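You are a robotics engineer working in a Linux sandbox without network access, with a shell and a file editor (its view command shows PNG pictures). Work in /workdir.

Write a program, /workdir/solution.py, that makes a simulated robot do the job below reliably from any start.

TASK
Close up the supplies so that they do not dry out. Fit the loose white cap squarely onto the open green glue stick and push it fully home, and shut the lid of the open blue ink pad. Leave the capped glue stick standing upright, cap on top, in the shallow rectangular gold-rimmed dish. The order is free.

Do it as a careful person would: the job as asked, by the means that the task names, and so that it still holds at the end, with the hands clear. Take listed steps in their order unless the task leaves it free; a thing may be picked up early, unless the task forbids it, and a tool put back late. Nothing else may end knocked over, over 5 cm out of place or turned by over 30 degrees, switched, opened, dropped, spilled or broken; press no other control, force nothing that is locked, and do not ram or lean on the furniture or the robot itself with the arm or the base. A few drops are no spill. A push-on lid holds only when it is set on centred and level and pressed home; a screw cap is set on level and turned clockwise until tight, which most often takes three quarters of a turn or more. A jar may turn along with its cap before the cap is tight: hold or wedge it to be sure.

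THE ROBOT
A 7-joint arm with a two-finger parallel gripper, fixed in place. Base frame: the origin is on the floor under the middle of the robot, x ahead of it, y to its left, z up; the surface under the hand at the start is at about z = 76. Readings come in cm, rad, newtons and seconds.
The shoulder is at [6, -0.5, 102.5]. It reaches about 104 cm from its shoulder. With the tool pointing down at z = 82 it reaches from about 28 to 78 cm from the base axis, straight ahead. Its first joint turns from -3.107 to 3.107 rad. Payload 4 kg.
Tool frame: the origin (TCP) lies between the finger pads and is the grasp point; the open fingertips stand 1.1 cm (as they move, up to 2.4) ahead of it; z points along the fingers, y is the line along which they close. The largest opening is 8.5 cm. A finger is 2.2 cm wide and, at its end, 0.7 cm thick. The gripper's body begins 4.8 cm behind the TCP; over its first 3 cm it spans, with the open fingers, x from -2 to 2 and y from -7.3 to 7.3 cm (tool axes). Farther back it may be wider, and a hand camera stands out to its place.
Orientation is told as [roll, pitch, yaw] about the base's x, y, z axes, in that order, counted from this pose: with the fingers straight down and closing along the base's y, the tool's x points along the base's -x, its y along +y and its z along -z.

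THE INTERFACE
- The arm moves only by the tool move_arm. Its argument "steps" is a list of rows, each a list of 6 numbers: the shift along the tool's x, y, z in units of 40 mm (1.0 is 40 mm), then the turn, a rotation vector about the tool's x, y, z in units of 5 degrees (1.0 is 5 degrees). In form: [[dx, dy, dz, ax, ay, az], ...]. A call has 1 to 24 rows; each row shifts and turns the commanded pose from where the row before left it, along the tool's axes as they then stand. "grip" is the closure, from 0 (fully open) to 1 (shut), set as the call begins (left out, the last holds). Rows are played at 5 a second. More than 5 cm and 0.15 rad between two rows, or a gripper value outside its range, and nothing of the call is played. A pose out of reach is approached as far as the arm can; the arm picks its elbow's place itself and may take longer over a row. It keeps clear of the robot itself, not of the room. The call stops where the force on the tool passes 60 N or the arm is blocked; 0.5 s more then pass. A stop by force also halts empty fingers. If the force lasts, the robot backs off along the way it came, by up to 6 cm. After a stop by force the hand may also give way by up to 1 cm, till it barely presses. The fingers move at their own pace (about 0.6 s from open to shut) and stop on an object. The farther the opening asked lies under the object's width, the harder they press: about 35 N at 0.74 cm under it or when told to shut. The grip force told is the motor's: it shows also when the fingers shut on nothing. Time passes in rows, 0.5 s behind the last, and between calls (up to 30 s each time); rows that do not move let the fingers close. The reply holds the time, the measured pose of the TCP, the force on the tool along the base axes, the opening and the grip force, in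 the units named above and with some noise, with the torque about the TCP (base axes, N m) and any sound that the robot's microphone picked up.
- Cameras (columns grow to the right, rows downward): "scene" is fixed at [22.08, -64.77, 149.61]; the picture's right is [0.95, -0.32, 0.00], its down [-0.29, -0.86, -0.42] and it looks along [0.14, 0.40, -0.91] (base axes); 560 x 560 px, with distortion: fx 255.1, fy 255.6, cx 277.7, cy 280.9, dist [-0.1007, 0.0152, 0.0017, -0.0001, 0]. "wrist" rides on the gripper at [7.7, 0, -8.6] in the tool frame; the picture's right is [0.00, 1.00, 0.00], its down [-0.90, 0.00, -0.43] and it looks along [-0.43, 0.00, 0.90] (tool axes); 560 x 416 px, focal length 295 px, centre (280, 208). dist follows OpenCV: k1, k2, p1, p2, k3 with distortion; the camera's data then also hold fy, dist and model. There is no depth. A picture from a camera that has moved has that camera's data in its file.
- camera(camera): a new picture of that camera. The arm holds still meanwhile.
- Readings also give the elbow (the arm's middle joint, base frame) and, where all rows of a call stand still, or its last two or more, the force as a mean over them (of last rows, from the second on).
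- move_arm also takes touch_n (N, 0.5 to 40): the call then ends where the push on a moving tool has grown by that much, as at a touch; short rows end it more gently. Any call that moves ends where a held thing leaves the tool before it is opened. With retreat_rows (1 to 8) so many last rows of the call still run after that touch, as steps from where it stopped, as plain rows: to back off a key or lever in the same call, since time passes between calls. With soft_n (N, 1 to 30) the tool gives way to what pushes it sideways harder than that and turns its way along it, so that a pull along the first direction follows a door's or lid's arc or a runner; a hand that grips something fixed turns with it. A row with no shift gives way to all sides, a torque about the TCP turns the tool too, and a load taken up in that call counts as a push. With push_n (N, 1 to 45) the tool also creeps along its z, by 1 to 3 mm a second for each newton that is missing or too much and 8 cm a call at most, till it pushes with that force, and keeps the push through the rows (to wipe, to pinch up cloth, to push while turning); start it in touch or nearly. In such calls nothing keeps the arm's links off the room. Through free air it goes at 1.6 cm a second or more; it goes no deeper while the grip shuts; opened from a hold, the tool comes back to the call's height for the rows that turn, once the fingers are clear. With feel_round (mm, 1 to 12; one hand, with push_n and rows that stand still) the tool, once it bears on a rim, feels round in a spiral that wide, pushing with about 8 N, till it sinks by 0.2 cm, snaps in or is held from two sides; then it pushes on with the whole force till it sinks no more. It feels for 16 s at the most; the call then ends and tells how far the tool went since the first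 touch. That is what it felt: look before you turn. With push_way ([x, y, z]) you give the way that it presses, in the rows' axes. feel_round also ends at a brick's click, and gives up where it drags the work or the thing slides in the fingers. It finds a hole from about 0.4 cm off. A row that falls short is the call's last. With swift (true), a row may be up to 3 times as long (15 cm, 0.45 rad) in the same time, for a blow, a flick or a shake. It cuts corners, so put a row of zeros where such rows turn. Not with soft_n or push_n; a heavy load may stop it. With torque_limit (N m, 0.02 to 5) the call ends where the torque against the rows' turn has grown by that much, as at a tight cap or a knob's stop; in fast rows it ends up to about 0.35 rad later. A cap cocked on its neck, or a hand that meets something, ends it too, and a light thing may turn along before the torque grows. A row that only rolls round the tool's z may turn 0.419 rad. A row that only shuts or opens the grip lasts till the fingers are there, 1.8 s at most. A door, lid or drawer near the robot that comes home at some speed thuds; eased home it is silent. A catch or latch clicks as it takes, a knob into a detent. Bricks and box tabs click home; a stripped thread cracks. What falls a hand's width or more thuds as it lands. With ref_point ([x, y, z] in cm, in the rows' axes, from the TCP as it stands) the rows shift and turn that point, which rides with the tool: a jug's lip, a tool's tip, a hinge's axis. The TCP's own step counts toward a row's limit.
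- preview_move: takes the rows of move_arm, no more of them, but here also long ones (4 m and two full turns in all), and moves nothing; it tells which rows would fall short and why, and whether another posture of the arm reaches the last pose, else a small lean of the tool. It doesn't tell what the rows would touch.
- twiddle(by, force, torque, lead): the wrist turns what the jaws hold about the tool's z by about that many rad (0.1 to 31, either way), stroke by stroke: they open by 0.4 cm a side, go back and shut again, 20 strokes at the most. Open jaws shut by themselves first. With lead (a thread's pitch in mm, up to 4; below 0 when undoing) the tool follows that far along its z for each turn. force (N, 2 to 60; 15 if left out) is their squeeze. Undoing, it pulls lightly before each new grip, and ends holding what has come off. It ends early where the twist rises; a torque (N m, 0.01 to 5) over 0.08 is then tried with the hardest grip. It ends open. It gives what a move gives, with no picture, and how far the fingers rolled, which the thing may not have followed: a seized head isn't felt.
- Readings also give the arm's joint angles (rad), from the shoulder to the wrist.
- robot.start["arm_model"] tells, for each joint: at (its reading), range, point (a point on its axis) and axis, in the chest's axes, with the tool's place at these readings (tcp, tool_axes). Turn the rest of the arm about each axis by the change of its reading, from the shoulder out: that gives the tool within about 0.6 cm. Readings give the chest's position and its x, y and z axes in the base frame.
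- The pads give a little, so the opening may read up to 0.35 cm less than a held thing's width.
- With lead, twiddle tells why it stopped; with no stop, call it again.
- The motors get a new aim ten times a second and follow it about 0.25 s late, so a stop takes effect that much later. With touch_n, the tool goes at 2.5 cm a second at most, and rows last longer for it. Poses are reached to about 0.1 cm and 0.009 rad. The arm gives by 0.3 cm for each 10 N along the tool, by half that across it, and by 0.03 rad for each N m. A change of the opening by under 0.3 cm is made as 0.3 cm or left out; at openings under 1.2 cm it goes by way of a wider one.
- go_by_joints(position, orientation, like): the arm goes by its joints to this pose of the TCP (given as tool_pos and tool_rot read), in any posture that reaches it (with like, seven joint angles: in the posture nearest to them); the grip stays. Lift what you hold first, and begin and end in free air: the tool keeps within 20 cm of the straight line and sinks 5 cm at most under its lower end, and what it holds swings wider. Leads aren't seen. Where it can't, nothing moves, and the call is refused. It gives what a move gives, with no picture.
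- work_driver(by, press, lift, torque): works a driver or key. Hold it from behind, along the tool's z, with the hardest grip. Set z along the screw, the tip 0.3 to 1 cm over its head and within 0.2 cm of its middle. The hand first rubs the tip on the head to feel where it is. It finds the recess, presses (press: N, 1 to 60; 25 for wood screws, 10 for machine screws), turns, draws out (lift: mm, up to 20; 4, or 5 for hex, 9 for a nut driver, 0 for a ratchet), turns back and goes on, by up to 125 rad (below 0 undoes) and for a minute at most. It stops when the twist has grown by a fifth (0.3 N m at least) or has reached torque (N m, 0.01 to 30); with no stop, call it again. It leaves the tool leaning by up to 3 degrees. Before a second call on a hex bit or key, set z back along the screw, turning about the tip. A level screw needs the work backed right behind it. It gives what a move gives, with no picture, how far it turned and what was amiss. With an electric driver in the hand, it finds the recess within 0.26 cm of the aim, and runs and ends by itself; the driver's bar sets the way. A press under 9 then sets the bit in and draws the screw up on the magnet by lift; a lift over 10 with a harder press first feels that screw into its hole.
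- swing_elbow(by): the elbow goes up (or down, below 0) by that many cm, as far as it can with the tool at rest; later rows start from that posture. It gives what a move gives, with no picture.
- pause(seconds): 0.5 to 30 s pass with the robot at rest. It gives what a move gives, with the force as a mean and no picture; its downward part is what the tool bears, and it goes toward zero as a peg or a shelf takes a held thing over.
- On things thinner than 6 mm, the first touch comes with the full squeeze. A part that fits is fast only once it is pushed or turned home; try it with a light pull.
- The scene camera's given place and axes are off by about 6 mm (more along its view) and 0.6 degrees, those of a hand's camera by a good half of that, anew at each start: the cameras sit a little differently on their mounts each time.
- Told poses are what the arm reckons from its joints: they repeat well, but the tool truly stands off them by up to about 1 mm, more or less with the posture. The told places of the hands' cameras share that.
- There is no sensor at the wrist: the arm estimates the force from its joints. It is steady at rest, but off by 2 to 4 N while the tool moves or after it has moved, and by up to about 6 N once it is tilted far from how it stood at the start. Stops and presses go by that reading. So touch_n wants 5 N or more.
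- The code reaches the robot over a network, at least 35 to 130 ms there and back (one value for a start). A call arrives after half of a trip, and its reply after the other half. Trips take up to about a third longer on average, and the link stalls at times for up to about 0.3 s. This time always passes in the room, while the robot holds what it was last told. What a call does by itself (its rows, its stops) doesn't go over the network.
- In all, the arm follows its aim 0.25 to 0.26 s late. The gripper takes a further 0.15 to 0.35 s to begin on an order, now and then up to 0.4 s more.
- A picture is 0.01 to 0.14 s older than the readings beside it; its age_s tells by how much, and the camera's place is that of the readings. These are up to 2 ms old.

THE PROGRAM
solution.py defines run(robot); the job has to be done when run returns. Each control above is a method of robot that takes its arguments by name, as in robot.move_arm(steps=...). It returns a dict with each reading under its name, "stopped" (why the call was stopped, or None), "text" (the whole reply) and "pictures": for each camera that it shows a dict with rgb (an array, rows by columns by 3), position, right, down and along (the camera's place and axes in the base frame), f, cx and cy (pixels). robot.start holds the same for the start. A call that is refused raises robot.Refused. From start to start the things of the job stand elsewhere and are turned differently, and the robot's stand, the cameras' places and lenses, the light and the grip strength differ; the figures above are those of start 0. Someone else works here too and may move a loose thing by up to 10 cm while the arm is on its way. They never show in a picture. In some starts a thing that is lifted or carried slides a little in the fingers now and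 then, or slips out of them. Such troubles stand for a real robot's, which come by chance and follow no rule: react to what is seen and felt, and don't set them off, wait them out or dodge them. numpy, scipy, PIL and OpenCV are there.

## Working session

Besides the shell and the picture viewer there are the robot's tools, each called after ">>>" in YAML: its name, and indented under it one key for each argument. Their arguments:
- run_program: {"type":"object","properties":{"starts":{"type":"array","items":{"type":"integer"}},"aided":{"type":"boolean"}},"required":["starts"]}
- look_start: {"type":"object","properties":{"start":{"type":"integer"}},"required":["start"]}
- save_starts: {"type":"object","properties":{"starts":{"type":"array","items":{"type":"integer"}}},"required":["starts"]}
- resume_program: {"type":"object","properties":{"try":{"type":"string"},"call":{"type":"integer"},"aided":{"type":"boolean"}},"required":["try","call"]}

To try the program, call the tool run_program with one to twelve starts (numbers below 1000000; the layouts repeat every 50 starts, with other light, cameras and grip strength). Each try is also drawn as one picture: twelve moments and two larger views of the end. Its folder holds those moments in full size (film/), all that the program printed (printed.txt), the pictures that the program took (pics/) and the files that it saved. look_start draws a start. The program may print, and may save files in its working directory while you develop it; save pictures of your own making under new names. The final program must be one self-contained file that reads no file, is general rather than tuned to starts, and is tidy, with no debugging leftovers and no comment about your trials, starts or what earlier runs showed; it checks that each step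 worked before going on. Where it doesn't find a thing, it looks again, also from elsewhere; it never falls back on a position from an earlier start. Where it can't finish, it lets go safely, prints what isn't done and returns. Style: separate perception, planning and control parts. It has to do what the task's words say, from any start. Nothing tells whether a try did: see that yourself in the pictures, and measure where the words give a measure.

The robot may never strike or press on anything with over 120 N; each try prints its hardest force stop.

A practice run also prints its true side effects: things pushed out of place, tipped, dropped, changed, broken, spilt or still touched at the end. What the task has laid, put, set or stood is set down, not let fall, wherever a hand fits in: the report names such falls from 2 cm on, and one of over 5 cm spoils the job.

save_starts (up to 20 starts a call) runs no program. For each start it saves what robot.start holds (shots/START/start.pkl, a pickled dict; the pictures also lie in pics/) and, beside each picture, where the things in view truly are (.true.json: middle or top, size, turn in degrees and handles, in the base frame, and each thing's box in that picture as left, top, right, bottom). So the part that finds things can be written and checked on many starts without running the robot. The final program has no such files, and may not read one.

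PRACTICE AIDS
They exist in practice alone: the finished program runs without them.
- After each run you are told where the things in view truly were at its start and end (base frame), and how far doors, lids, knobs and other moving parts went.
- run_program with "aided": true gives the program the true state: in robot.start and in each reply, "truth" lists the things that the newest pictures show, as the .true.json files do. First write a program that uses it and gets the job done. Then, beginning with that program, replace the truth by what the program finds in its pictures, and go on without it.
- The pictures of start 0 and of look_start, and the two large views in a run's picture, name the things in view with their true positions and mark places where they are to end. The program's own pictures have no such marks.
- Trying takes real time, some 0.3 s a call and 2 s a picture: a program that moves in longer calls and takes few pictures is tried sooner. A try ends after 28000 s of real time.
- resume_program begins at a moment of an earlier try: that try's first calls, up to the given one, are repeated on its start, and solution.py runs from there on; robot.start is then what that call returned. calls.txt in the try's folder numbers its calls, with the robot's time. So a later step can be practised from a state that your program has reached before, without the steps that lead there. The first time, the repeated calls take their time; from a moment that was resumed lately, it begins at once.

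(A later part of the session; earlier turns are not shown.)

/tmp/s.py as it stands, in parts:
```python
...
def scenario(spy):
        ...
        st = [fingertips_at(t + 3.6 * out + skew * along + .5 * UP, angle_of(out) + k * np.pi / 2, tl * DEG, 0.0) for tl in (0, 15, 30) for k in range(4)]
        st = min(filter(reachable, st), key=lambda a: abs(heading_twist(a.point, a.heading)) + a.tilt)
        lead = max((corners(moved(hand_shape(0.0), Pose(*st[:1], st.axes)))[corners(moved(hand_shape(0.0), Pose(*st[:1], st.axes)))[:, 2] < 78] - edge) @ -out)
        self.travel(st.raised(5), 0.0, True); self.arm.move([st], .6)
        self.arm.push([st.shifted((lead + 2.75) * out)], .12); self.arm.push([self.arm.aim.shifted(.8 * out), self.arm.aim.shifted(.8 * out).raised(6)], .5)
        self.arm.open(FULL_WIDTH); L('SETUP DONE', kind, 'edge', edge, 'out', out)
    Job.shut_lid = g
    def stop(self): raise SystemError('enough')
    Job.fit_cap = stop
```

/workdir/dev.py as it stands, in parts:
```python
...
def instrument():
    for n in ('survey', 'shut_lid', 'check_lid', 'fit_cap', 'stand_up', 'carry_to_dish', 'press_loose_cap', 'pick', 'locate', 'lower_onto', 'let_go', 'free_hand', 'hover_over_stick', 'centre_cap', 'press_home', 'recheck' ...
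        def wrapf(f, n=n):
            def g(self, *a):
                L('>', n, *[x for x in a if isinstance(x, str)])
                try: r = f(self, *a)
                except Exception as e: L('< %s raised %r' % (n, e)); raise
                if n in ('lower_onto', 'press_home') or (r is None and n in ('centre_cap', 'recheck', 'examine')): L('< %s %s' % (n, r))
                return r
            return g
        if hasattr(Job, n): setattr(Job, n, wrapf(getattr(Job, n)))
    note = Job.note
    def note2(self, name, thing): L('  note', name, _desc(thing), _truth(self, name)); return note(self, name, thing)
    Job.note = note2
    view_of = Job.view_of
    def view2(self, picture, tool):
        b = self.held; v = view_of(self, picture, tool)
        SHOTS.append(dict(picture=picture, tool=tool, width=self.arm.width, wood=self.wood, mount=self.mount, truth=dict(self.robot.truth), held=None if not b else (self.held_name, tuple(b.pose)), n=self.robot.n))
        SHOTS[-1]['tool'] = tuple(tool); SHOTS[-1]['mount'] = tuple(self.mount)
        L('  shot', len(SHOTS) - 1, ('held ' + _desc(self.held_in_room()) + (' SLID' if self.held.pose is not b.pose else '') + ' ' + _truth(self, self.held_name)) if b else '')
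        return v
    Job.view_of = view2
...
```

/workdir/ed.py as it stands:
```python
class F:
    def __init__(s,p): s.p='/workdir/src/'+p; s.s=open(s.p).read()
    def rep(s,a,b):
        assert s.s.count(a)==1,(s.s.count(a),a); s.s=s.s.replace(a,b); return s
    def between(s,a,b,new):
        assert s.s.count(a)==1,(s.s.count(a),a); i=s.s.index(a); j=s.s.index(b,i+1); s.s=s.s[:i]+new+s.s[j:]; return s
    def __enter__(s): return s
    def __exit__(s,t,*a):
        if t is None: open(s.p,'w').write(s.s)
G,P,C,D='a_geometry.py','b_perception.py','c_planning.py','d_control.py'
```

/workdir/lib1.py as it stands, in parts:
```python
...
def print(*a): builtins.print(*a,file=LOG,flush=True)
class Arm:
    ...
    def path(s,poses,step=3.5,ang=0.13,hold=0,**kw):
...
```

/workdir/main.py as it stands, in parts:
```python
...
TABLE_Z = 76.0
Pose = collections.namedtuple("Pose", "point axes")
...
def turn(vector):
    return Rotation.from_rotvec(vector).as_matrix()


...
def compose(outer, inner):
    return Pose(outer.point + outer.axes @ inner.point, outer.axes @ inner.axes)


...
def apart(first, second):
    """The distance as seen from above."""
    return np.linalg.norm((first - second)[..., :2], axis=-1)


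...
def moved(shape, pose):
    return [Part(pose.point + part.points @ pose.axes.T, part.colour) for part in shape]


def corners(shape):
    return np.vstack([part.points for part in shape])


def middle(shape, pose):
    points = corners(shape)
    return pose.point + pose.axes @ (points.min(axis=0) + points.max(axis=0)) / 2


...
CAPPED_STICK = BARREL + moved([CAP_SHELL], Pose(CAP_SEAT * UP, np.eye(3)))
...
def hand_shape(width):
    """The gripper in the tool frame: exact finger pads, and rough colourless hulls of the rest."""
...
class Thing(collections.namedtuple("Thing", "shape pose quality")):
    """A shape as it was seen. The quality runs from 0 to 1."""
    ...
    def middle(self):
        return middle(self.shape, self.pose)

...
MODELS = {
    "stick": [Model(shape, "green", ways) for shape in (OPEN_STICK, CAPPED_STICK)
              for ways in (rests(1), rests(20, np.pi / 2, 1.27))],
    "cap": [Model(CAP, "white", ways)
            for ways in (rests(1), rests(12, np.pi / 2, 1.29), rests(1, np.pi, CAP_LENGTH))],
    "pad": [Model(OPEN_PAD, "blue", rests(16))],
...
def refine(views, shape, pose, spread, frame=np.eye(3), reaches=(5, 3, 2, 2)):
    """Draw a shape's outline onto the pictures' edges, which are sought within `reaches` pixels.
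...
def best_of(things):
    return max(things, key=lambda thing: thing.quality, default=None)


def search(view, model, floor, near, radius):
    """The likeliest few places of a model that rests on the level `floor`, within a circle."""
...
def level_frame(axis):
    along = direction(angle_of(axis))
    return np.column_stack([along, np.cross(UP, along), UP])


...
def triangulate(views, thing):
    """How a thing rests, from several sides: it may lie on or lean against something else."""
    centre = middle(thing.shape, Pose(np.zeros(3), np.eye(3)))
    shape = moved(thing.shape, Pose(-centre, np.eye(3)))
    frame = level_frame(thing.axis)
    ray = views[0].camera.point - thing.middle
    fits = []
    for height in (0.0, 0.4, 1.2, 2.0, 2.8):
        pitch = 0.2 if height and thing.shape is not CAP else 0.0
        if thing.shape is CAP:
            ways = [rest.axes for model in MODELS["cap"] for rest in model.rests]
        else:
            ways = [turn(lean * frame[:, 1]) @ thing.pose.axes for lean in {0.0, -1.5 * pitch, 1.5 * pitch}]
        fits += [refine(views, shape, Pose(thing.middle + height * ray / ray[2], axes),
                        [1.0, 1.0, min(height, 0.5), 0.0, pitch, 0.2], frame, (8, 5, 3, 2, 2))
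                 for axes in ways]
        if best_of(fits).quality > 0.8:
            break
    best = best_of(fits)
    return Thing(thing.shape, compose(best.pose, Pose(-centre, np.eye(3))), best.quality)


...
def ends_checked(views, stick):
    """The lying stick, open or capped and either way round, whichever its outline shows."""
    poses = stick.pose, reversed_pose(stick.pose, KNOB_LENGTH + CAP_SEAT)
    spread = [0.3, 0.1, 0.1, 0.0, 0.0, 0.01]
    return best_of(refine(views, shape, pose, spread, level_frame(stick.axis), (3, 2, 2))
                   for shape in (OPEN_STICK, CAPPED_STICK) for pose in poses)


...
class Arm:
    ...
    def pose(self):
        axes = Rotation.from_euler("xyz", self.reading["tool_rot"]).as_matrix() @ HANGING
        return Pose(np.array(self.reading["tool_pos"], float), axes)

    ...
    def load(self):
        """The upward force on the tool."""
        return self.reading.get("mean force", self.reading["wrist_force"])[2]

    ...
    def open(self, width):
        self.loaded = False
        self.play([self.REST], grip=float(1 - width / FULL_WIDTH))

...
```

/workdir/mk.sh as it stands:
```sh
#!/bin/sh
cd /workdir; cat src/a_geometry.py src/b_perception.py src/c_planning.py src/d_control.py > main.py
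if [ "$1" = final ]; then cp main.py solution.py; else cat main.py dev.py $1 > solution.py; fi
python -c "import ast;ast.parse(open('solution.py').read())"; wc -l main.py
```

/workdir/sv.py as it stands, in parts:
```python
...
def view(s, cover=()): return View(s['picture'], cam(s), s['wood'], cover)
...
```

```bash
cd /workdir; export OMP_NUM_THREADS=1; cat > /tmp/ex.py <<'E'
import sys,glob,pickle,re; sys.path.insert(0,'/workdir')
from main import *
cases=[]
for d in sorted(glob.glob('runs/0*_start*')):
    try: log=open(d+'/log.txt').read().split('\n')
    except Exception: continue
    S=None
    for i,l in enumerate(log):
        if l.startswith('> examine'):
            prev=[x for x in log[:i] if x.startswith('  shot')]
            loc=[x for x in log[:i] if x.startswith('> locate')]
            if not prev or not loc or 'stick' not in loc[-1]: continue
            j=i+1
            while j<len(log) and log[j].startswith('    '): j+=1
            if not log[j].startswith('  shot'): continue
            if S is None:
                try: S=pickle.load(open(d+'/shots.pkl','rb'))
                except Exception: break
            a,b=S[int(prev[-1].split()[1])],S[int(log[j].split()[1])]
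            t=b['truth'].get('glue stick')
            if not t or t.get('tilt',0)<20 or a['held']: continue
            cases.append((d,a,b,log[j+1]))
print(len(cases)); pickle.dump(cases,open('/tmp/cases.pkl','wb'))
for d,a,b,l in cases: print(d[5:],l[:130])
E
timeout 550 python /tmp/ex.py | cut -c1-150 | tail -90
```

```text
83
020_start12   note stick capped q0.91 mid [72.06  4.91 77.27] ax [ 0.93 -0.36  0.06] TRUE [71.6, 5.1, 77.4] tilt 88
020_start12   note stick capped q0.89 mid [63.97 15.94 77.27] ax [ 0.26 -0.96  0.04] TRUE [63.8, 16.5, 77.3] tilt 90
020_start12   note stick capped q0.89 mid [64.68 13.72 77.27] ax [ 0.27 -0.96  0.03] TRUE [64.5, 14.2, 77.3] tilt 90
020_start12   note stick capped q0.88 mid [73.13 12.13 77.27] ax [1.   0.05 0.01] TRUE [72.7, 12.1, 77.3] tilt 90
020_start12   note stick capped q0.89 mid [63.92 18.02 77.27] ax [ 0.29 -0.96  0.02] TRUE [63.7, 18.5, 77.3] tilt 90
020_start13   note stick capped q0.91 mid [69.48 -0.66 78.06] ax [-0.97  0.2   0.14] TRUE [70.0, -0.7, 78.1] tilt 82
020_start37   note stick capped q0.88 mid [ 48.08 -49.42  77.27] ax [ 0.55 -0.83  0.08] TRUE [47.8, -48.9, 77.4] tilt 88
020_start37   note stick capped q0.89 mid [ 56.18 -34.17  77.27] ax [-0.56 -0.82  0.03] TRUE [56.4, -33.7, 77.3] tilt 90
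021_start21   note stick capped q0.84 mid [ 56.24 -49.34  77.27] ax [ 0.63 -0.78  0.  ] TRUE [56.0, -49.0, 77.4] tilt 88
021_start21   note stick capped q0.88 mid [ 56.86 -41.71  77.27] ax [ 0.4  -0.92  0.  ] TRUE [56.7, -41.3, 77.3] tilt 90
021_start21   note stick capped q0.89 mid [ 54.11 -42.13  77.27] ax [-0.66 -0.75  0.  ] TRUE [54.5, -41.8, 77.3] tilt 90
021_start21   note stick open q0.63 mid [ 56.34 -14.24  77.27] ax [-0.98 -0.17  0.  ] TRUE [57.1, -14.2, 77.3] tilt 90
021_start21   note stick open q0.81 mid [ 56.3  -48.97  77.27] ax [-0.08  1.    0.  ] TRUE [56.3, -49.0, 77.3] tilt 90
021_start21   note stick open q0.66 mid [ 56.37 -49.65  77.16] ax [ 0.06 -1.    0.04] TRUE [56.3, -48.9, 77.3] tilt 90
021_start21   note stick open q0.81 mid [ 50.34 -51.57  77.27] ax [0.76 0.65 0.  ] TRUE [50.4, -51.6, 77.2] tilt 90
025_start27   note stick capped q0.75 mid [66.75 21.22 78.07] ax [ 0.97 -0.03  0.24] TRUE [66.3, 21.3, 78.2] tilt 76
025_start28   note stick capped q0.87 mid [ 75.58 -32.45  78.58] ax [ 0.88 -0.38  0.3 ] TRUE [75.2, -32.3, 78.5] tilt 72
025_start28   note stick capped q0.84 mid [68.12 -6.05 77.27] ax [-0.09 -1.    0.  ] TRUE [68.2, -5.6, 77.3] tilt 90
025_start31   note stick capped q0.82 mid [ 84.06 -36.66  77.87] ax [ 0.74 -0.67  0.  ] TRUE [83.7, -36.3, 77.9] tilt 90
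025_start31   note stick capped q0.84 mid [65.98 -7.88 77.27] ax [-0.13 -0.99  0.  ] TRUE [66.0, -7.4, 77.3] tilt 90
025_start32   note stick capped q0.85 mid [ 79.78 -34.06  78.86] ax [ 0.95 -0.14 -0.28] TRUE [79.1, -34.0, 79.1] tilt 103
025_start32   note stick capped q0.87 mid [67.94 -5.87 77.27] ax [-0.1  -0.99  0.  ] TRUE [68.0, -5.5, 77.3] tilt 89
025_start33   note stick open q0.71 mid [ 65.52 -48.09  77.29] ax [-0.98  0.19  0.02] TRUE [65.5, -48.1, 77.3] tilt 90
025_start33   note stick capped q0.88 mid [ 66.15 -48.06  77.27] ax [-0.98  0.22  0.  ] TRUE [66.6, -48.2, 77.3] tilt 90
025_start34   note stick capped q0.78 mid [ 85.99 -32.36  77.45] ax [ 0.98 -0.04  0.17] TRUE [85.4, -32.4, 77.9] tilt 90
025_start34   note stick capped q0.81 mid [ 85.74 -32.58  78.35] ax [ 0.99 -0.09 -0.08] TRUE [85.4, -32.7, 77.9] tilt 90
025_start34   note stick capped q0.57 mid [66.86 -9.17 77.78] ax [-0.23 -0.97 -0.08] TRUE [67.0, -8.2, 78.1] tilt 89
025_start34   note stick capped q0.81 mid [67.15 -7.67 78.06] ax [0.21 0.98 0.03] TRUE [67.0, -8.2, 78.1] tilt 89
025_start34   note stick capped q0.82 mid [67.04 -7.67 78.07] ax [0.19 0.98 0.03] TRUE [66.9, -8.2, 78.2] tilt 88
025_start34   note stick capped q0.88 mid [61.97 15.94 77.27] ax [ 0.27 -0.96  0.  ] TRUE [61.9, 16.4, 77.3] tilt 89
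027_start34   note stick capped q0.79 mid [ 85.83 -32.25  78.24] ax [ 0.99 -0.08 -0.07] TRUE [85.4, -32.4, 77.9] tilt 90
027_start34   note stick capped q0.73 mid [ 84.1  -34.45  77.74] ax [-0.82  0.56  0.08] TRUE [85.0, -35.1, 77.9] tilt 90
027_start34   note stick capped q0.84 mid [ 85.43 -34.9   77.87] ax [ 0.82 -0.57  0.  ] TRUE [85.0, -34.6, 77.9] tilt 90
027_start34   note stick capped q0.85 mid [ 85.4  -34.83  77.87] ax [ 0.82 -0.57  0.  ] TRUE [84.9, -34.5, 77.9] tilt 90
027_start34   note stick capped q0.84 mid [ 85.54 -34.89  77.87] ax [ 0.82 -0.57  0.  ] TRUE [85.1, -34.6, 77.9] tilt 90
027_start34   note stick capped q0.84 mid [ 85.6  -34.94  78.11] ax [ 0.82 -0.57 -0.05] TRUE [85.2, -34.7, 77.9] tilt 90
027_start34   note stick capped q0.82 mid [ 85.51 -35.17  78.07] ax [ 0.82 -0.58 -0.06] TRUE [85.1, -34.9, 77.9] tilt 90
028_start34   note stick capped q0.79 mid [ 85.94 -32.33  77.87] ax [ 1.   -0.06  0.  ] TRUE [85.4, -32.4, 77.9] tilt 90
028_start34   note stick capped q0.83 mid [ 85.13 -35.29  77.87] ax [ 0.86 -0.51  0.  ] TRUE [84.7, -35.0, 77.9] tilt 90
028_start34   note stick capped q0.88 mid [63.86 16.01 77.27] ax [ 0.27 -0.96  0.  ] TRUE [63.7, 16.4, 77.3] tilt 90
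029_start38   note stick capped q0.86 mid [ 36.77 -87.75  77.92] ax [-0.07 -1.    0.  ] TRUE [36.8, -87.3, 78.1] tilt 92
029_start38   note stick capped q0.89 mid [ 28.64 -71.62  77.42] ax [-0.05 -1.    0.  ] TRUE [28.7, -71.2, 77.4] tilt 88
029_start38   note stick capped q0.88 mid [ 35.94 -52.14  77.03] ax [-0.86 -0.51  0.  ] TRUE [36.4, -52.0, 77.3] tilt 90
029_start39   note stick capped q0.84 mid [ 87.03 -36.85  78.02] ax [ 1.   -0.02  0.  ] TRUE [86.5, -36.6, 77.9] tilt 90
029_start39   note stick capped q0.86 mid [66.15 -7.88 77.17] ax [-0.12 -0.99  0.  ] TRUE [66.1, -7.2, 77.3] tilt 90
029_start45   note stick capped q0.91 mid [ 79.47 -34.7   78.8 ] ax [-0.92  0.3   0.26] TRUE [80.0, -35.0, 78.9] tilt 76
029_start45   note stick capped q0.76 mid [ 80.9  -34.65  77.86] ax [-0.97  0.24  0.08] TRUE [80.5, -34.6, 78.8] tilt 77
029_start45   note stick capped q0.85 mid [ 81.31 -34.76  78.55] ax [-0.92  0.24  0.31] TRUE [82.0, -35.0, 78.8] tilt 77
029_start45   note stick capped q0.88 mid [63.56 17.86 77.16] ax [ 0.3  -0.95  0.  ] TRUE [63.5, 18.3, 77.3] tilt 90
029_start46   note stick capped q0.83 mid [ 82.37 -36.29  78.33] ax [-0.59 -0.81 -0.03] TRUE [82.5, -36.0, 77.9] tilt 90
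029_start46   note stick capped q0.81 mid [ 85.51 -35.97  77.91] ax [-1.    0.02  0.  ] TRUE [85.8, -36.0, 77.9] tilt 90
029_start48   note stick capped q0.85 mid [ 80.58 -32.52  78.7 ] ax [-0.8   0.51  0.3 ] TRUE [81.2, -32.9, 78.7] tilt 79
029_start48   note stick capped q0.89 mid [ 81.88 -33.52  78.56] ax [-0.82  0.54  0.2 ] TRUE [82.3, -33.8, 78.7] tilt 79
029_start48   note stick capped q0.82 mid [ 81.95 -33.62  78.48] ax [-0.82  0.49  0.29] TRUE [82.5, -34.0, 78.6] tilt 79
029_start48   note stick capped q0.81 mid [ 82.23 -33.84  78.58] ax [-0.83  0.47  0.29] TRUE [82.9, -34.2, 78.6] tilt 80
029_start48   note stick capped q0.83 mid [ 82.37 -34.18  78.45] ax [-0.84  0.44  0.31] TRUE [83.0, -34.6, 78.6] tilt 80
029_start48   note stick capped q0.86 mid [ 82.41 -34.22  78.39] ax [-0.85  0.43  0.32] TRUE [83.1, -34.6, 78.6] tilt 80
029_start48   note stick capped q0.81 mid [ 82.49 -34.26  78.39] ax [-0.85  0.43  0.29] TRUE [83.1, -34.6, 78.6] tilt 80
029_start48   note stick capped q0.90 mid [ 82.62 -34.38  78.51] ax [-0.88  0.44  0.2 ] TRUE [83.1, -34.6, 78.6] tilt 80
029_start48   note stick capped q0.84 mid [ 68.93 -32.17  77.18] ax [0.07 1.   0.  ] TRUE [69.0, -32.7, 77.3] tilt 90
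037_start123441   note stick capped q0.79 mid [ 67.69 -43.92  77.37] ax [ 0.79 -0.62  0.  ] TRUE [67.3, -43.5, 77.3] tilt 90
037_start123441   note stick capped q0.84 mid [ 71.64 -46.82  77.35] ax [ 0.81 -0.59  0.  ] TRUE [71.2, -46.4, 77.3] tilt 90
037_start123441   note stick capped q0.83 mid [ 73.74 -48.46  77.39] ax [ 0.8  -0.59  0.  ] TRUE [73.4, -48.1, 77.3] tilt 90
037_start123441   note stick capped q0.84 mid [ 73.69 -48.45  77.34] ax [ 0.8 -0.6  0. ] TRUE [73.3, -48.1, 77.3] tilt 90
037_start123441   note stick capped q0.89 mid [ 57.34 -31.15  77.12] ax [-0.53 -0.85  0.  ] TRUE [57.6, -30.6, 77.3] tilt 90
037_start123441   note stick capped q0.88 mid [ 56.23 -31.72  77.29] ax [-0.54 -0.84  0.  ] TRUE [56.5, -31.2, 77.3] tilt 90
040_start300   note stick open q0.78 mid [ 63.64 -32.85  77.12] ax [ 0.83  0.55 -0.06] TRUE [63.7, -32.7, 77.2] tilt 90
040_start300   note stick open q0.77 mid [ 66.96 -30.18  77.12] ax [ 0.83  0.56 -0.06] TRUE [67.1, -30.1, 77.2] tilt 90
040_start300   note stick open q0.80 mid [ 64.22 -25.87  77.1 ] ax [ 0.42  0.91 -0.02] TRUE [64.3, -25.8, 77.3] tilt 90
040_start300   note stick open q0.78 mid [ 68.94 -22.85  77.13] ax [ 0.84  0.54 -0.06] TRUE [69.0, -22.8, 77.3] tilt 90
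040_start300   note stick open q0.66 mid [ 53.51 -38.49  77.75] ax [-0.63 -0.76  0.15] TRUE [53.9, -38.2, 77.2] tilt 90
040_start300   note stick open q0.77 mid [ 50.8  -33.87  76.77] ax [-0.79 -0.61  0.05] TRUE [50.8, -33.9, 77.3] tilt 90
040_start321   note stick capped q0.66 mid [ 81.16 -40.43  77.51] ax [ 0.78 -0.56 -0.27] TRUE [80.6, -40.1, 77.3] tilt 90
040_start321   note stick open q0.81 mid [ 53.4  -44.59  76.96] ax [-0.66 -0.75 -0.01] TRUE [53.3, -44.8, 77.2] tilt 90
040_start327   note stick open q0.82 mid [65.9  28.89 77.16] ax [0.64 0.77 0.  ] TRUE [66.0, 28.9, 77.3] tilt 90
040_start327   note stick open q0.78 mid [65.98 13.95 77.2 ] ax [ 0.22 -0.97 -0.  ] TRUE [66.0, 13.9, 77.3] tilt 90
040_start349   note stick capped q0.70 mid [ 72.85 -32.07  77.47] ax [ 0.74 -0.56 -0.37] TRUE [72.2, -31.7, 77.2] tilt 90
040_start349   note stick open q0.66 mid [ 72.44 -31.81  77.43] ax [ 0.79 -0.55 -0.27] TRUE [72.2, -31.7, 77.2] tilt 90
040_start349   note stick open q0.73 mid [ 75.8  -34.13  77.73] ax [ 0.77 -0.53 -0.36] TRUE [75.5, -34.0, 77.2] tilt 90
040_start349   note stick open q0.86 mid [ 59.08 -26.45  77.13] ax [ 0.97 -0.25  0.  ] TRUE [59.1, -26.5, 77.3] tilt 90
040_start349   note stick open q0.80 mid [ 62.24 -25.57  77.11] ax [ 0.42  0.91 -0.02] TRUE [62.2, -25.6, 77.2] tilt 90
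040_start349   note stick open q0.80 mid [ 60.37 -31.71  77.1 ] ax [ 0.23  0.97 -0.03] TRUE [60.3, -31.7, 77.3] tilt 90
040_start349   note stick open q0.76 mid [ 54.02 -35.91  76.99] ax [-0.6  -0.79  0.09] TRUE [53.9, -35.9, 77.2] tilt 90
```

```bash
cd /workdir; export OMP_NUM_THREADS=1; cat > /tmp/ex2.py <<'E'
import sys,pickle; sys.path.insert(0,'/workdir')
from sv import *
import main
cases=pickle.load(open('/tmp/cases.pkl','rb'))
def allfits(views, thing):
    centre = middle(thing.shape, Pose(np.zeros(3), np.eye(3)))
    shape = moved(thing.shape, Pose(-centre, np.eye(3)))
    frame = level_frame(thing.axis)
    ray = views[0].camera.point - thing.middle
    fits = []
    for height in (0.0, 0.4, 1.2, 2.0, 2.8):
        pitch = 0.2 if height else 0.0
        ways = [turn(lean * frame[:, 1]) @ thing.pose.axes for lean in {0.0, -1.5 * pitch, 1.5 * pitch}]
        for axes in ways:
            b=refine(views, shape, Pose(thing.middle + height * ray / ray[2], axes),[1.0, 1.0, min(height, 0.5), 0.0, pitch, 0.2], frame, (8, 5, 3, 2, 2))
            t=Thing(thing.shape, compose(b.pose, Pose(-centre, np.eye(3))), b.quality)
            e=ends_checked(views,t)
            fits.append((height,t.quality,t.middle,t.axis,corners(t.parts)[:,2].min(),e.quality,e.shape is CAPPED_STICK,e.middle,e.axis))
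    return fits
R=[]
half=int(sys.argv[1])
for d,a,b,l in cases[half::2]:
    if d[5:8]<'021': continue
    views=[view(s,moved(hand_shape(s['width']),Pose(*s['tool']))) for s in (a,b)]
    t=b['truth']['glue stick']; c=np.array(t['centre']); cap=b['truth'].get('glue stick cap')
    capped=bool(cap and np.linalg.norm(np.array(cap['centre'])-c)<4.3)
    dish=b['truth'].get('gold-rimmed dish'); floor=76+.6*(bool(dish) and apart(np.array(dish['centre']),c)<5.5)
    g=best_of(x for m in MODELS['stick'] for x in search(views[0],m,floor,c,17))
    if g is None or not g.lying: print(d,'none'); continue
    R.append((d,c,t['tilt'],capped,floor,allfits(views,g)))
pickle.dump(R,open('/tmp/R%d.pkl'%half,'wb'))
E
(timeout 560 python /tmp/ex2.py 0 & timeout 560 python /tmp/ex2.py 1; wait)
```

```text
(no output)
```

```bash
cd /workdir; export OMP_NUM_THREADS=1; cat > /tmp/ex3.py <<'E'
import sys,pickle,numpy as np
R=pickle.load(open('/tmp/R0.pkl','rb'))+pickle.load(open('/tmp/R1.pkl','rb'))
def pick(fits,k,tol,hand):
    sc=lambda f:f[1]-k*max(76-tol-f[4],0)-hand*abs(f[3][2])
    got=[]
    for h in (0.0,0.4,1.2,2.0,2.8):
        got+=[f for f in fits if f[0]==h]
        if max(map(sc,got))>.8: break
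    return max(got,key=sc)
def err(r,f):
    d,c,tilt,capped,floor,_=r
    body=f[7]-(0.5*f[8] if f[6] else 0)
    return abs(abs(f[8][2])-abs(np.cos(np.radians(tilt)))),np.linalg.norm(body-c),f[6]!=capped,f[5]
for k,tol,hand in ((0,0,0),(.15,.3,0),(.3,.3,0),(.5,.3,0),(.3,.1,0),(0,0,.2),(0,0,.4),(.3,.3,.15),(.3,.3,.3)):
    E=np.array([err(r,pick(r[5],k,tol,hand)) for r in R])
    print(k,tol,hand,'lean mean %.3f >.15: %d | pos mean %.2f >.6: %d | wrongcap %d | lowq %d'%(E[:,0].mean(),(E[:,0]>.15).sum(),E[:,1].mean(),(E[:,1]>.6).sum(),E[:,2].sum(),(E[:,3]<.62).sum()),len(E))
for r in R:
    e0=err(r,pick(r[5],0,0,0)); e=err(r,pick(r[5],.3,.3,.15))
    if e[0]>.12 or e[1]>.6 or e[2] or e0[0]>.15 or e[3]<.64: print(r[0],r[2],np.round(e0,2),np.round(e,2))
E
python /tmp/ex3.py
```

```text
0 0 0 lean mean 0.052 >.15: 6 | pos mean 0.27 >.6: 5 | wrongcap 2 | lowq 1 75
0.15 0.3 0 lean mean 0.044 >.15: 4 | pos mean 0.25 >.6: 5 | wrongcap 1 | lowq 1 75
0.3 0.3 0 lean mean 0.041 >.15: 3 | pos mean 0.25 >.6: 5 | wrongcap 1 | lowq 1 75
0.5 0.3 0 lean mean 0.036 >.15: 2 | pos mean 0.24 >.6: 4 | wrongcap 1 | lowq 1 75
0.3 0.1 0 lean mean 0.030 >.15: 2 | pos mean 0.22 >.6: 2 | wrongcap 1 | lowq 0 75
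0 0 0.2 lean mean 0.039 >.15: 5 | pos mean 0.24 >.6: 6 | wrongcap 2 | lowq 1 75
0 0 0.4 lean mean 0.038 >.15: 6 | pos mean 0.25 >.6: 7 | wrongcap 1 | lowq 1 75
0.3 0.3 0.15 lean mean 0.037 >.15: 4 | pos mean 0.24 >.6: 6 | wrongcap 2 | lowq 1 75
0.3 0.3 0.3 lean mean 0.034 >.15: 5 | pos mean 0.24 >.6: 6 | wrongcap 2 | lowq 1 75
runs/025_start34 90 [0.17 0.57 0.   0.75] [0.05 0.2  0.   0.74]
runs/029_start45 77 [0.14 1.32 0.   0.76] [0.14 1.32 0.   0.76]
runs/040_start300 90 [0.15 0.73 0.   0.66] [0.15 0.73 0.   0.66]
runs/040_start321 90 [0.27 0.39 1.   0.66] [0.27 0.39 1.   0.66]
runs/040_start349 90 [0.37 0.54 1.   0.7 ] [0.   0.15 0.   0.82]
runs/040_start349 90 [0.36 0.62 0.   0.73] [0.36 0.62 0.   0.73]
runs/025_start34 89 [0.09 0.72 0.   0.59] [0.09 0.72 0.   0.59]
runs/029_start45 76 [0.11 1.08 0.   0.77] [0.11 1.08 0.   0.77]
runs/029_start45 77 [0.08 0.48 0.   0.85] [0.19 0.72 1.   0.66]
runs/040_start349 90 [0.27 0.35 0.   0.66] [0.   0.12 0.   0.83]
```

```bash
cd /workdir; export OMP_NUM_THREADS=1; cat > /tmp/e.py <<'E'
import sys; sys.path.insert(0,'/workdir')
from ed import *
with F(P) as f:
    f.rep('''it may lie on or lean against something else."""
''','''it may lie on or lean against something else."""
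    def merit(found):
        sunk = TABLE_Z - 0.1 - corners(found.parts)[:, 2].min()
        return found.quality - 0.3 * max(sunk, 0.0)

''')
    f.rep('''        if best_of(fits).quality > 0.8:
            break
    best = best_of(fits)
''','''        best = max(fits, key=merit)
        if merit(best) > 0.8:
            break
''')
E
python /tmp/e.py; (echo; echo "KINDS=['stick']"; cat sc_pad.py | sed 's/^    Job.fit_cap = stop//; s/^    def stop.*//') > /tmp/s.py; ./mk.sh /tmp/s.py; sed -i "s/'rake', 'shove')/'rake', 'shove', 'reshut_lid')/" dev.py; ./mk.sh /tmp/s.py
```

```text
1753 main.py
1753 main.py
```

>>> run_program:
  starts: [349,321,300,341]
  aided: true

```text
start 349: the program ran to its end; ended at 851 s after 377 calls; force stops 0; side effects: none; picture: runs/041_start349/film.png
truly, at the start (base frame, cm): glue stick middle [61.8, -26.0, 80.1], turned 171.0 degrees; blue ink pad lid middle [64.6, -41.5, 80.5], turned to 110.1 degrees (shut 0.0, open 150.0); gold-rimmed dish middle [35.2, -85.9, 77.1], turned 135.0 degrees; glue stick cap middle [55.9, -30.4, 77.3], turned 135.0 degrees
truly, at the end (base frame, cm): glue stick middle [34.3, -86.7, 80.8], turned -177.0 degrees; blue ink pad lid middle [69.0, -37.7, 77.6], turned to -0.0 degrees (shut 0.0, open 150.0); gold-rimmed dish middle [35.2, -85.9, 77.1], turned 135.0 degrees; red marker middle [48.8, -44.4, 76.8], turned 121.0 degrees; blue ink pad middle [68.9, -37.8, 76.7], turned 135.0 degrees; red marker cap middle [44.2, -47.0, 76.8], turned 121.0 degrees; brown chipboard tag middle [33.9, -42.4, 76.1], turned 142.0 degrees; gold button middle [51.8, -55.8, 76.8], turned 169.0 degrees; gold button middle [52.0, -57.0, 77.1], turned -72.0 degrees; white chipboard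 tag middle [26.9, -35.4, 76.1], turned 126.0 degrees; gold button middle [52.7, -57.7, 77.4], turned -38.0 degrees; gold button middle [53.1, -57.4, 76.8], turned 152.0 degrees; gold button middle [51.1, -57.6, 76.8], turned -157.0 degrees; gold button middle [53.2, -58.7, 77.1], turned -89.0 degrees; gold button middle [54.2, -59.2, 76.8], turned 135.0 degrees; clear charm box middle [50.0, -59.1, 77.6], turned 123.0 degrees
truly, parts that move: blue ink pad lid turns from 0 (shut) to 150 (open) degrees: 110.1 at the start, -0 to 110.1 on the way, -0 at the end; red ink pad lid turns from 0 (shut) to 150 (open) degrees: -0 at the start, -0 to -0 on the way, -0 at the end; trimmer rail turns from 0 (shut) to 100 (open) degrees: -0 at the start, -0 to -0 on the way, -0 at the end; width stop slides from 0 (shut) to 90 (open) mm: 0 at the start, 0 to 0 on the way, 0 at the end
set-up stick
Setback: what was held has slipped out.
Setback: the stick is no longer where it was.
Done.
t=851 calls=372 pics=70 cpu=175

start 321: the program ran to its end; ended at 663 s after 294 calls; force stops 0; side effects: none; picture: runs/041_start321/film.png
truly, at the start (base frame, cm): glue stick middle [59.0, -44.7, 80.1], turned -39.0 degrees; blue ink pad lid middle [64.6, -48.6, 80.5], turned to 110.1 degrees (shut 0.0, open 150.0); gold-rimmed dish middle [35.2, -93.0, 77.1], turned 135.0 degrees; crepe glue eraser middle [12.7, -41.0, 76.5], turned 147.0 degrees; spray cleaner trigger middle [-18.2, -65.6, 98.5], turned to -0.0 degrees (shut 0.0, open 20.0); middle left embellishment cabinet drawer middle [-29.2, -54.1, 100.8], slid to 0.0 (shut 0.0, open 12.5); red ink pad lid middle [6.5, -55.8, 77.6], turned to -0.0 degrees (shut 0.0, open 150.0); red ink pad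 middle [6.4, -55.9, 76.7], turned 135.0 degrees; memories stamp middle [19.1, -51.6, 77.5], turned 130.0 degrees; bottom left embellishment cabinet drawer middle [-29.2, -54.1, 93.0], slid to 0.0 (shut 0.0, open 12.5); top middle embellishment cabinet drawer middle [-36.7, -46.6, 108.5], slid to 0.0 (shut 0.0, open 12.5); middle middle embellishment cabinet drawer middle [-36.7, -46.6, 100.8], slid to 0.0 (shut 0.0, open 12.5); white chipboard tag middle [26.9, -42.4, 76.1], turned 126.0 degrees; spray cleaner middle [-14.8, -67.2, 89.5], turned -25.0 degrees; daylight lamp switch rocker middle [-17.6, -75.6, 106.3], turned to 7.0 degrees (shut -7.0, open 7.0); bottom middle embellishment cabinet drawer middle [-36.7, -46.6, 93.0], slid to 0.0 (shut 0.0, open 12.5)
truly, at the end (base frame, cm): glue stick middle [33.9, -93.7, 80.8], turned 17.0 degrees; blue ink pad lid middle [68.8, -44.5, 77.6], turned to -0.0 degrees (shut 0.0, open 150.0); gold-rimmed dish middle [35.2, -93.0, 77.1], turned 135.0 degrees; blue ink pad middle [68.7, -44.6, 76.7], turned 135.0 degrees; red marker middle [49.1, -51.7, 76.8], turned 116.0 degrees; red marker cap middle [44.4, -54.0, 76.8], turned 116.0 degrees; brown chipboard tag middle [33.9, -49.5, 76.1], turned 142.0 degrees; white chipboard tag middle [26.9, -42.4, 76.1], turned 126.0 degrees; gold button middle [51.8, -62.9, 76.8], turned 169.0 degrees; gold button middle [52.0, -64.0, 77.1], turned -72.0 degrees; gold button middle [52.7, -64.8, 77.4], turned -38.0 degrees; gold button middle [53.1, -64.5, 76.8], turned 152.0 degrees; gold button middle [51.1, -64.7, 76.8], turned -157.0 degrees; gold button middle [53.2, -65.7, 77.1], turned -89.0 degrees; gold button middle [54.2, -66.2, 76.8], turned 135.0 degrees; clear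 charm box middle [50.0, -66.2, 77.6], turned 123.0 degrees
truly, parts that move: blue ink pad lid turns from 0 (shut) to 150 (open) degrees: 110.1 at the start, -0 to 110.1 on the way, -0 at the end; spray cleaner trigger turns from 0 (shut) to 20 (open) degrees: -0 at the start, -0 to -0 on the way, -0 at the end; middle left embellishment cabinet drawer slides from 0 (shut) to 125 (open) mm: 0 at the start, 0 to 0 on the way, 0 at the end; red ink pad lid turns from 0 (shut) to 150 (open) degrees: -0 at the start, -0 to -0 on the way, -0 at the end; bottom left embellishment cabinet drawer slides from 0 (shut) to 125 (open) mm: 0 at the start, 0 to 0 on the way, 0 at the end; top middle embellishment cabinet drawer slides from 0 (shut) to 125 (open) mm: 0 at the start, 0 to 0 on the way, 0 at the end; middle middle embellishment cabinet drawer slides from 0 (shut) to 125 (open) mm: 0 at the start, 0 to 0 on the way, 0 at the end; daylight lamp switch rocker turns from -7 (shut) to 7 (open) degrees: 7 at the start, 7 to 7 on the way, 7 at the end
set-up stick
Done.
t=663 calls=292 pics=51 cpu=135

start 300: the program ran to its end; ended at 586 s after 280 calls; force stops 0; side effects: none; picture: runs/041_start300/film.png
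truly, at the start (base frame, cm): glue stick middle [65.4, -24.7, 80.1], turned -111.0 degrees; blue ink pad lid middle [64.6, -41.5, 80.5], turned to 110.1 degrees (shut 0.0, open 150.0); gold-rimmed dish middle [35.2, -85.9, 77.1], turned 135.0 degrees; memories stamp middle [19.1, -44.5, 77.5], turned 130.0 degrees; red ink pad lid middle [6.5, -48.7, 77.6], turned to -0.0 degrees (shut 0.0, open 150.0); red ink pad middle [6.4, -48.8, 76.7], turned 135.0 degrees; crepe glue eraser middle [12.7, -33.9, 76.5], turned 147.0 degrees; hello stamp middle [26.2, -51.6, 77.5], turned 139.0 degrees; white chipboard tag middle [26.9, -35.4, 76.1], turned 126.0 degrees; brown chipboard tag middle [33.9, -42.4, 76.1], turned 142.0 degrees; pencil middle [33.9, -59.4, 76.4], turned -137.0 degrees; spray cleaner middle [-14.8, -60.1, 89.5], turned -25.0 degrees; daylight lamp switch rocker middle [-17.6, -68.6, 106.3], turned to 7.0 degrees (shut -7.0, open 7.0); ball-tipped scoring stylus middle [22.0, -72.9, 76.4], turned 23.0 degrees; red marker cap middle [44.2, -47.0, 76.8], turned 121.0 degrees; felt wiping block middle [-6.4, -70.0, 77.4], turned 143.0 degrees
truly, at the end (base frame, cm): glue stick middle [33.8, -86.8, 80.8], turned -77.0 degrees; blue ink pad lid middle [68.9, -37.5, 77.6], turned to -0.0 degrees (shut 0.0, open 150.0); gold-rimmed dish middle [35.2, -85.9, 77.1], turned 135.0 degrees; red marker middle [49.3, -45.9, 76.8], turned 97.0 degrees; blue ink pad middle [68.8, -37.6, 76.7], turned 135.0 degrees; red marker cap middle [44.1, -46.6, 76.8], turned 97.0 degrees; brown chipboard tag middle [33.9, -42.4, 76.1], turned 142.0 degrees; gold button middle [51.8, -55.8, 76.8], turned 169.0 degrees; white chipboard tag middle [26.9, -35.4, 76.1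], turned 126.0 degrees; gold button middle [52.0, -57.0, 77.1], turned -72.0 degrees; gold button middle [52.7, -57.7, 77.4], turned -38.0 degrees; gold button middle [53.1, -57.4, 76.8], turned 152.0 degrees; gold button middle [51.1, -57.6, 76.8], turned -157.0 degrees; gold button middle [53.2, -58.7, 77.1], turned -89.0 degrees; clear charm box middle [50.0, -59.1, 77.6], turned 123.0 degrees; gold button middle [54.2, -59.2, 76.8], turned 135.0 degrees
truly, parts that move: blue ink pad lid turns from 0 (shut) to 150 (open) degrees: 110.1 at the start, -0 to 110.1 on the way, -0 at the end; red ink pad lid turns from 0 (shut) to 150 (open) degrees: -0 at the start, -0 to -0 on the way, -0 at the end; daylight lamp switch rocker turns from -7 (shut) to 7 (open) degrees: 7 at the start, 7 to 7 on the way, 7 at the end; trimmer rail turns from 0 (shut) to 100 (open) degrees: -0 at the start, -0 to -0 on the way, -0 at the end; width stop slides from 0 (shut) to 90 (open) mm: 0 at the start, 0 to 0 on the way, 0 at the end
set-up stick
Setback: what was held has slipped out.
Setback: the fingers met something on their way to the stick.
Setback: what was held has slipped out.
Done.
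t=586 calls=279 pics=52 cpu=131

start 341: the program ran to its end; ended at 798 s after 362 calls; force stops 0; side effects: none; picture: runs/041_start341/film.png
truly, at the start (base frame, cm): glue stick middle [72.3, -29.2, 80.1], turned -67.0 degrees; blue ink pad lid middle [64.6, -41.5, 80.5], turned to 110.1 degrees (shut 0.0, open 150.0); gold-rimmed dish middle [35.2, -85.9, 77.1], turned 135.0 degrees; glue stick cap middle [55.9, -30.4, 77.3], turned 135.0 degrees; red marker middle [48.8, -44.4, 76.8], turned 121.0 degrees; brown chipboard tag middle [33.9, -42.4, 76.1], turned 142.0 degrees; red marker cap middle [44.2, -47.0, 76.8], turned 121.0 degrees; white chipboard tag middle [26.9, -35.4, 76.1], turned 126.0 degrees; hello stamp middle [26.2, -51.6, 77.5], turned 139.0 degrees; gold button middle [51.8, -55.8, 76.8], turned 169.0 degrees; memories stamp middle [19.1, -44.5, 77.5], turned 130.0 degrees; gold button middle [52.0, -57.0, 77.1], turned -72.0 degrees; blue ink pad middle [68.6, -37.5, 76.7], turned 135.0 degrees; gold button middle [52.7, -57.7, 77.4], turned -38.0 degrees; gold button middle [51.1, -57.6, 76.8], turned -157.0 degrees; gold button middle [46.8, -59.0, 76.8], turned -106.0 degrees
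truly, at the end (base frame, cm): glue stick middle [34.1, -86.6, 80.8], turned -50.0 degrees; blue ink pad lid middle [68.8, -37.5, 77.6], turned to -0.0 degrees (shut 0.0, open 150.0); gold-rimmed dish middle [35.2, -85.9, 77.1], turned 135.0 degrees; red marker middle [48.1, -44.2, 76.8], turned -65.0 degrees; blue ink pad middle [68.7, -37.6, 76.7], turned 135.0 degrees; red marker cap middle [43.5, -46.7, 76.8], turned -65.0 degrees; brown chipboard tag middle [33.9, -42.4, 76.1], turned 142.0 degrees; gold button middle [51.8, -55.8, 76.8], turned 169.0 degrees; white chipboard tag middle [26.9, -35.4, 76.1], turned 126.0 degrees; gold button middle [52.0, -57.0, 77.1], turned -72.0 degrees; gold button middle [52.7, -57.7, 77.4], turned -38.0 degrees; gold button middle [53.1, -57.4, 76.8], turned 152.0 degrees; gold button middle [51.1, -57.6, 76.8], turned -157.0 degrees; gold button middle [53.2, -58.7, 77.1], turned -89.0 degrees; gold button middle [54.2, -59.2, 76.8], turned 135.0 degrees; clear charm box middle [50.0, -59.1, 77.6], turned 123.0 degrees
truly, parts that move: blue ink pad lid turns from 0 (shut) to 150 (open) degrees: 110.1 at the start, -0 to 110.1 on the way, -0 at the end; red ink pad lid turns from 0 (shut) to 150 (open) degrees: -0 at the start, -0 to -0 on the way, -0 at the end; width stop slides from 0 (shut) to 90 (open) mm: 0 at the start, 0 to 0 on the way, 0 at the end
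set-up stick
Setback: the hand met something on its way.
Setback: what was held has slipped out.
Setback: what was held has slipped out.
Setback: what was held has slipped out.
Setback: what was held has slipped out.
Done.
t=798 calls=362 pics=66 cpu=154
```

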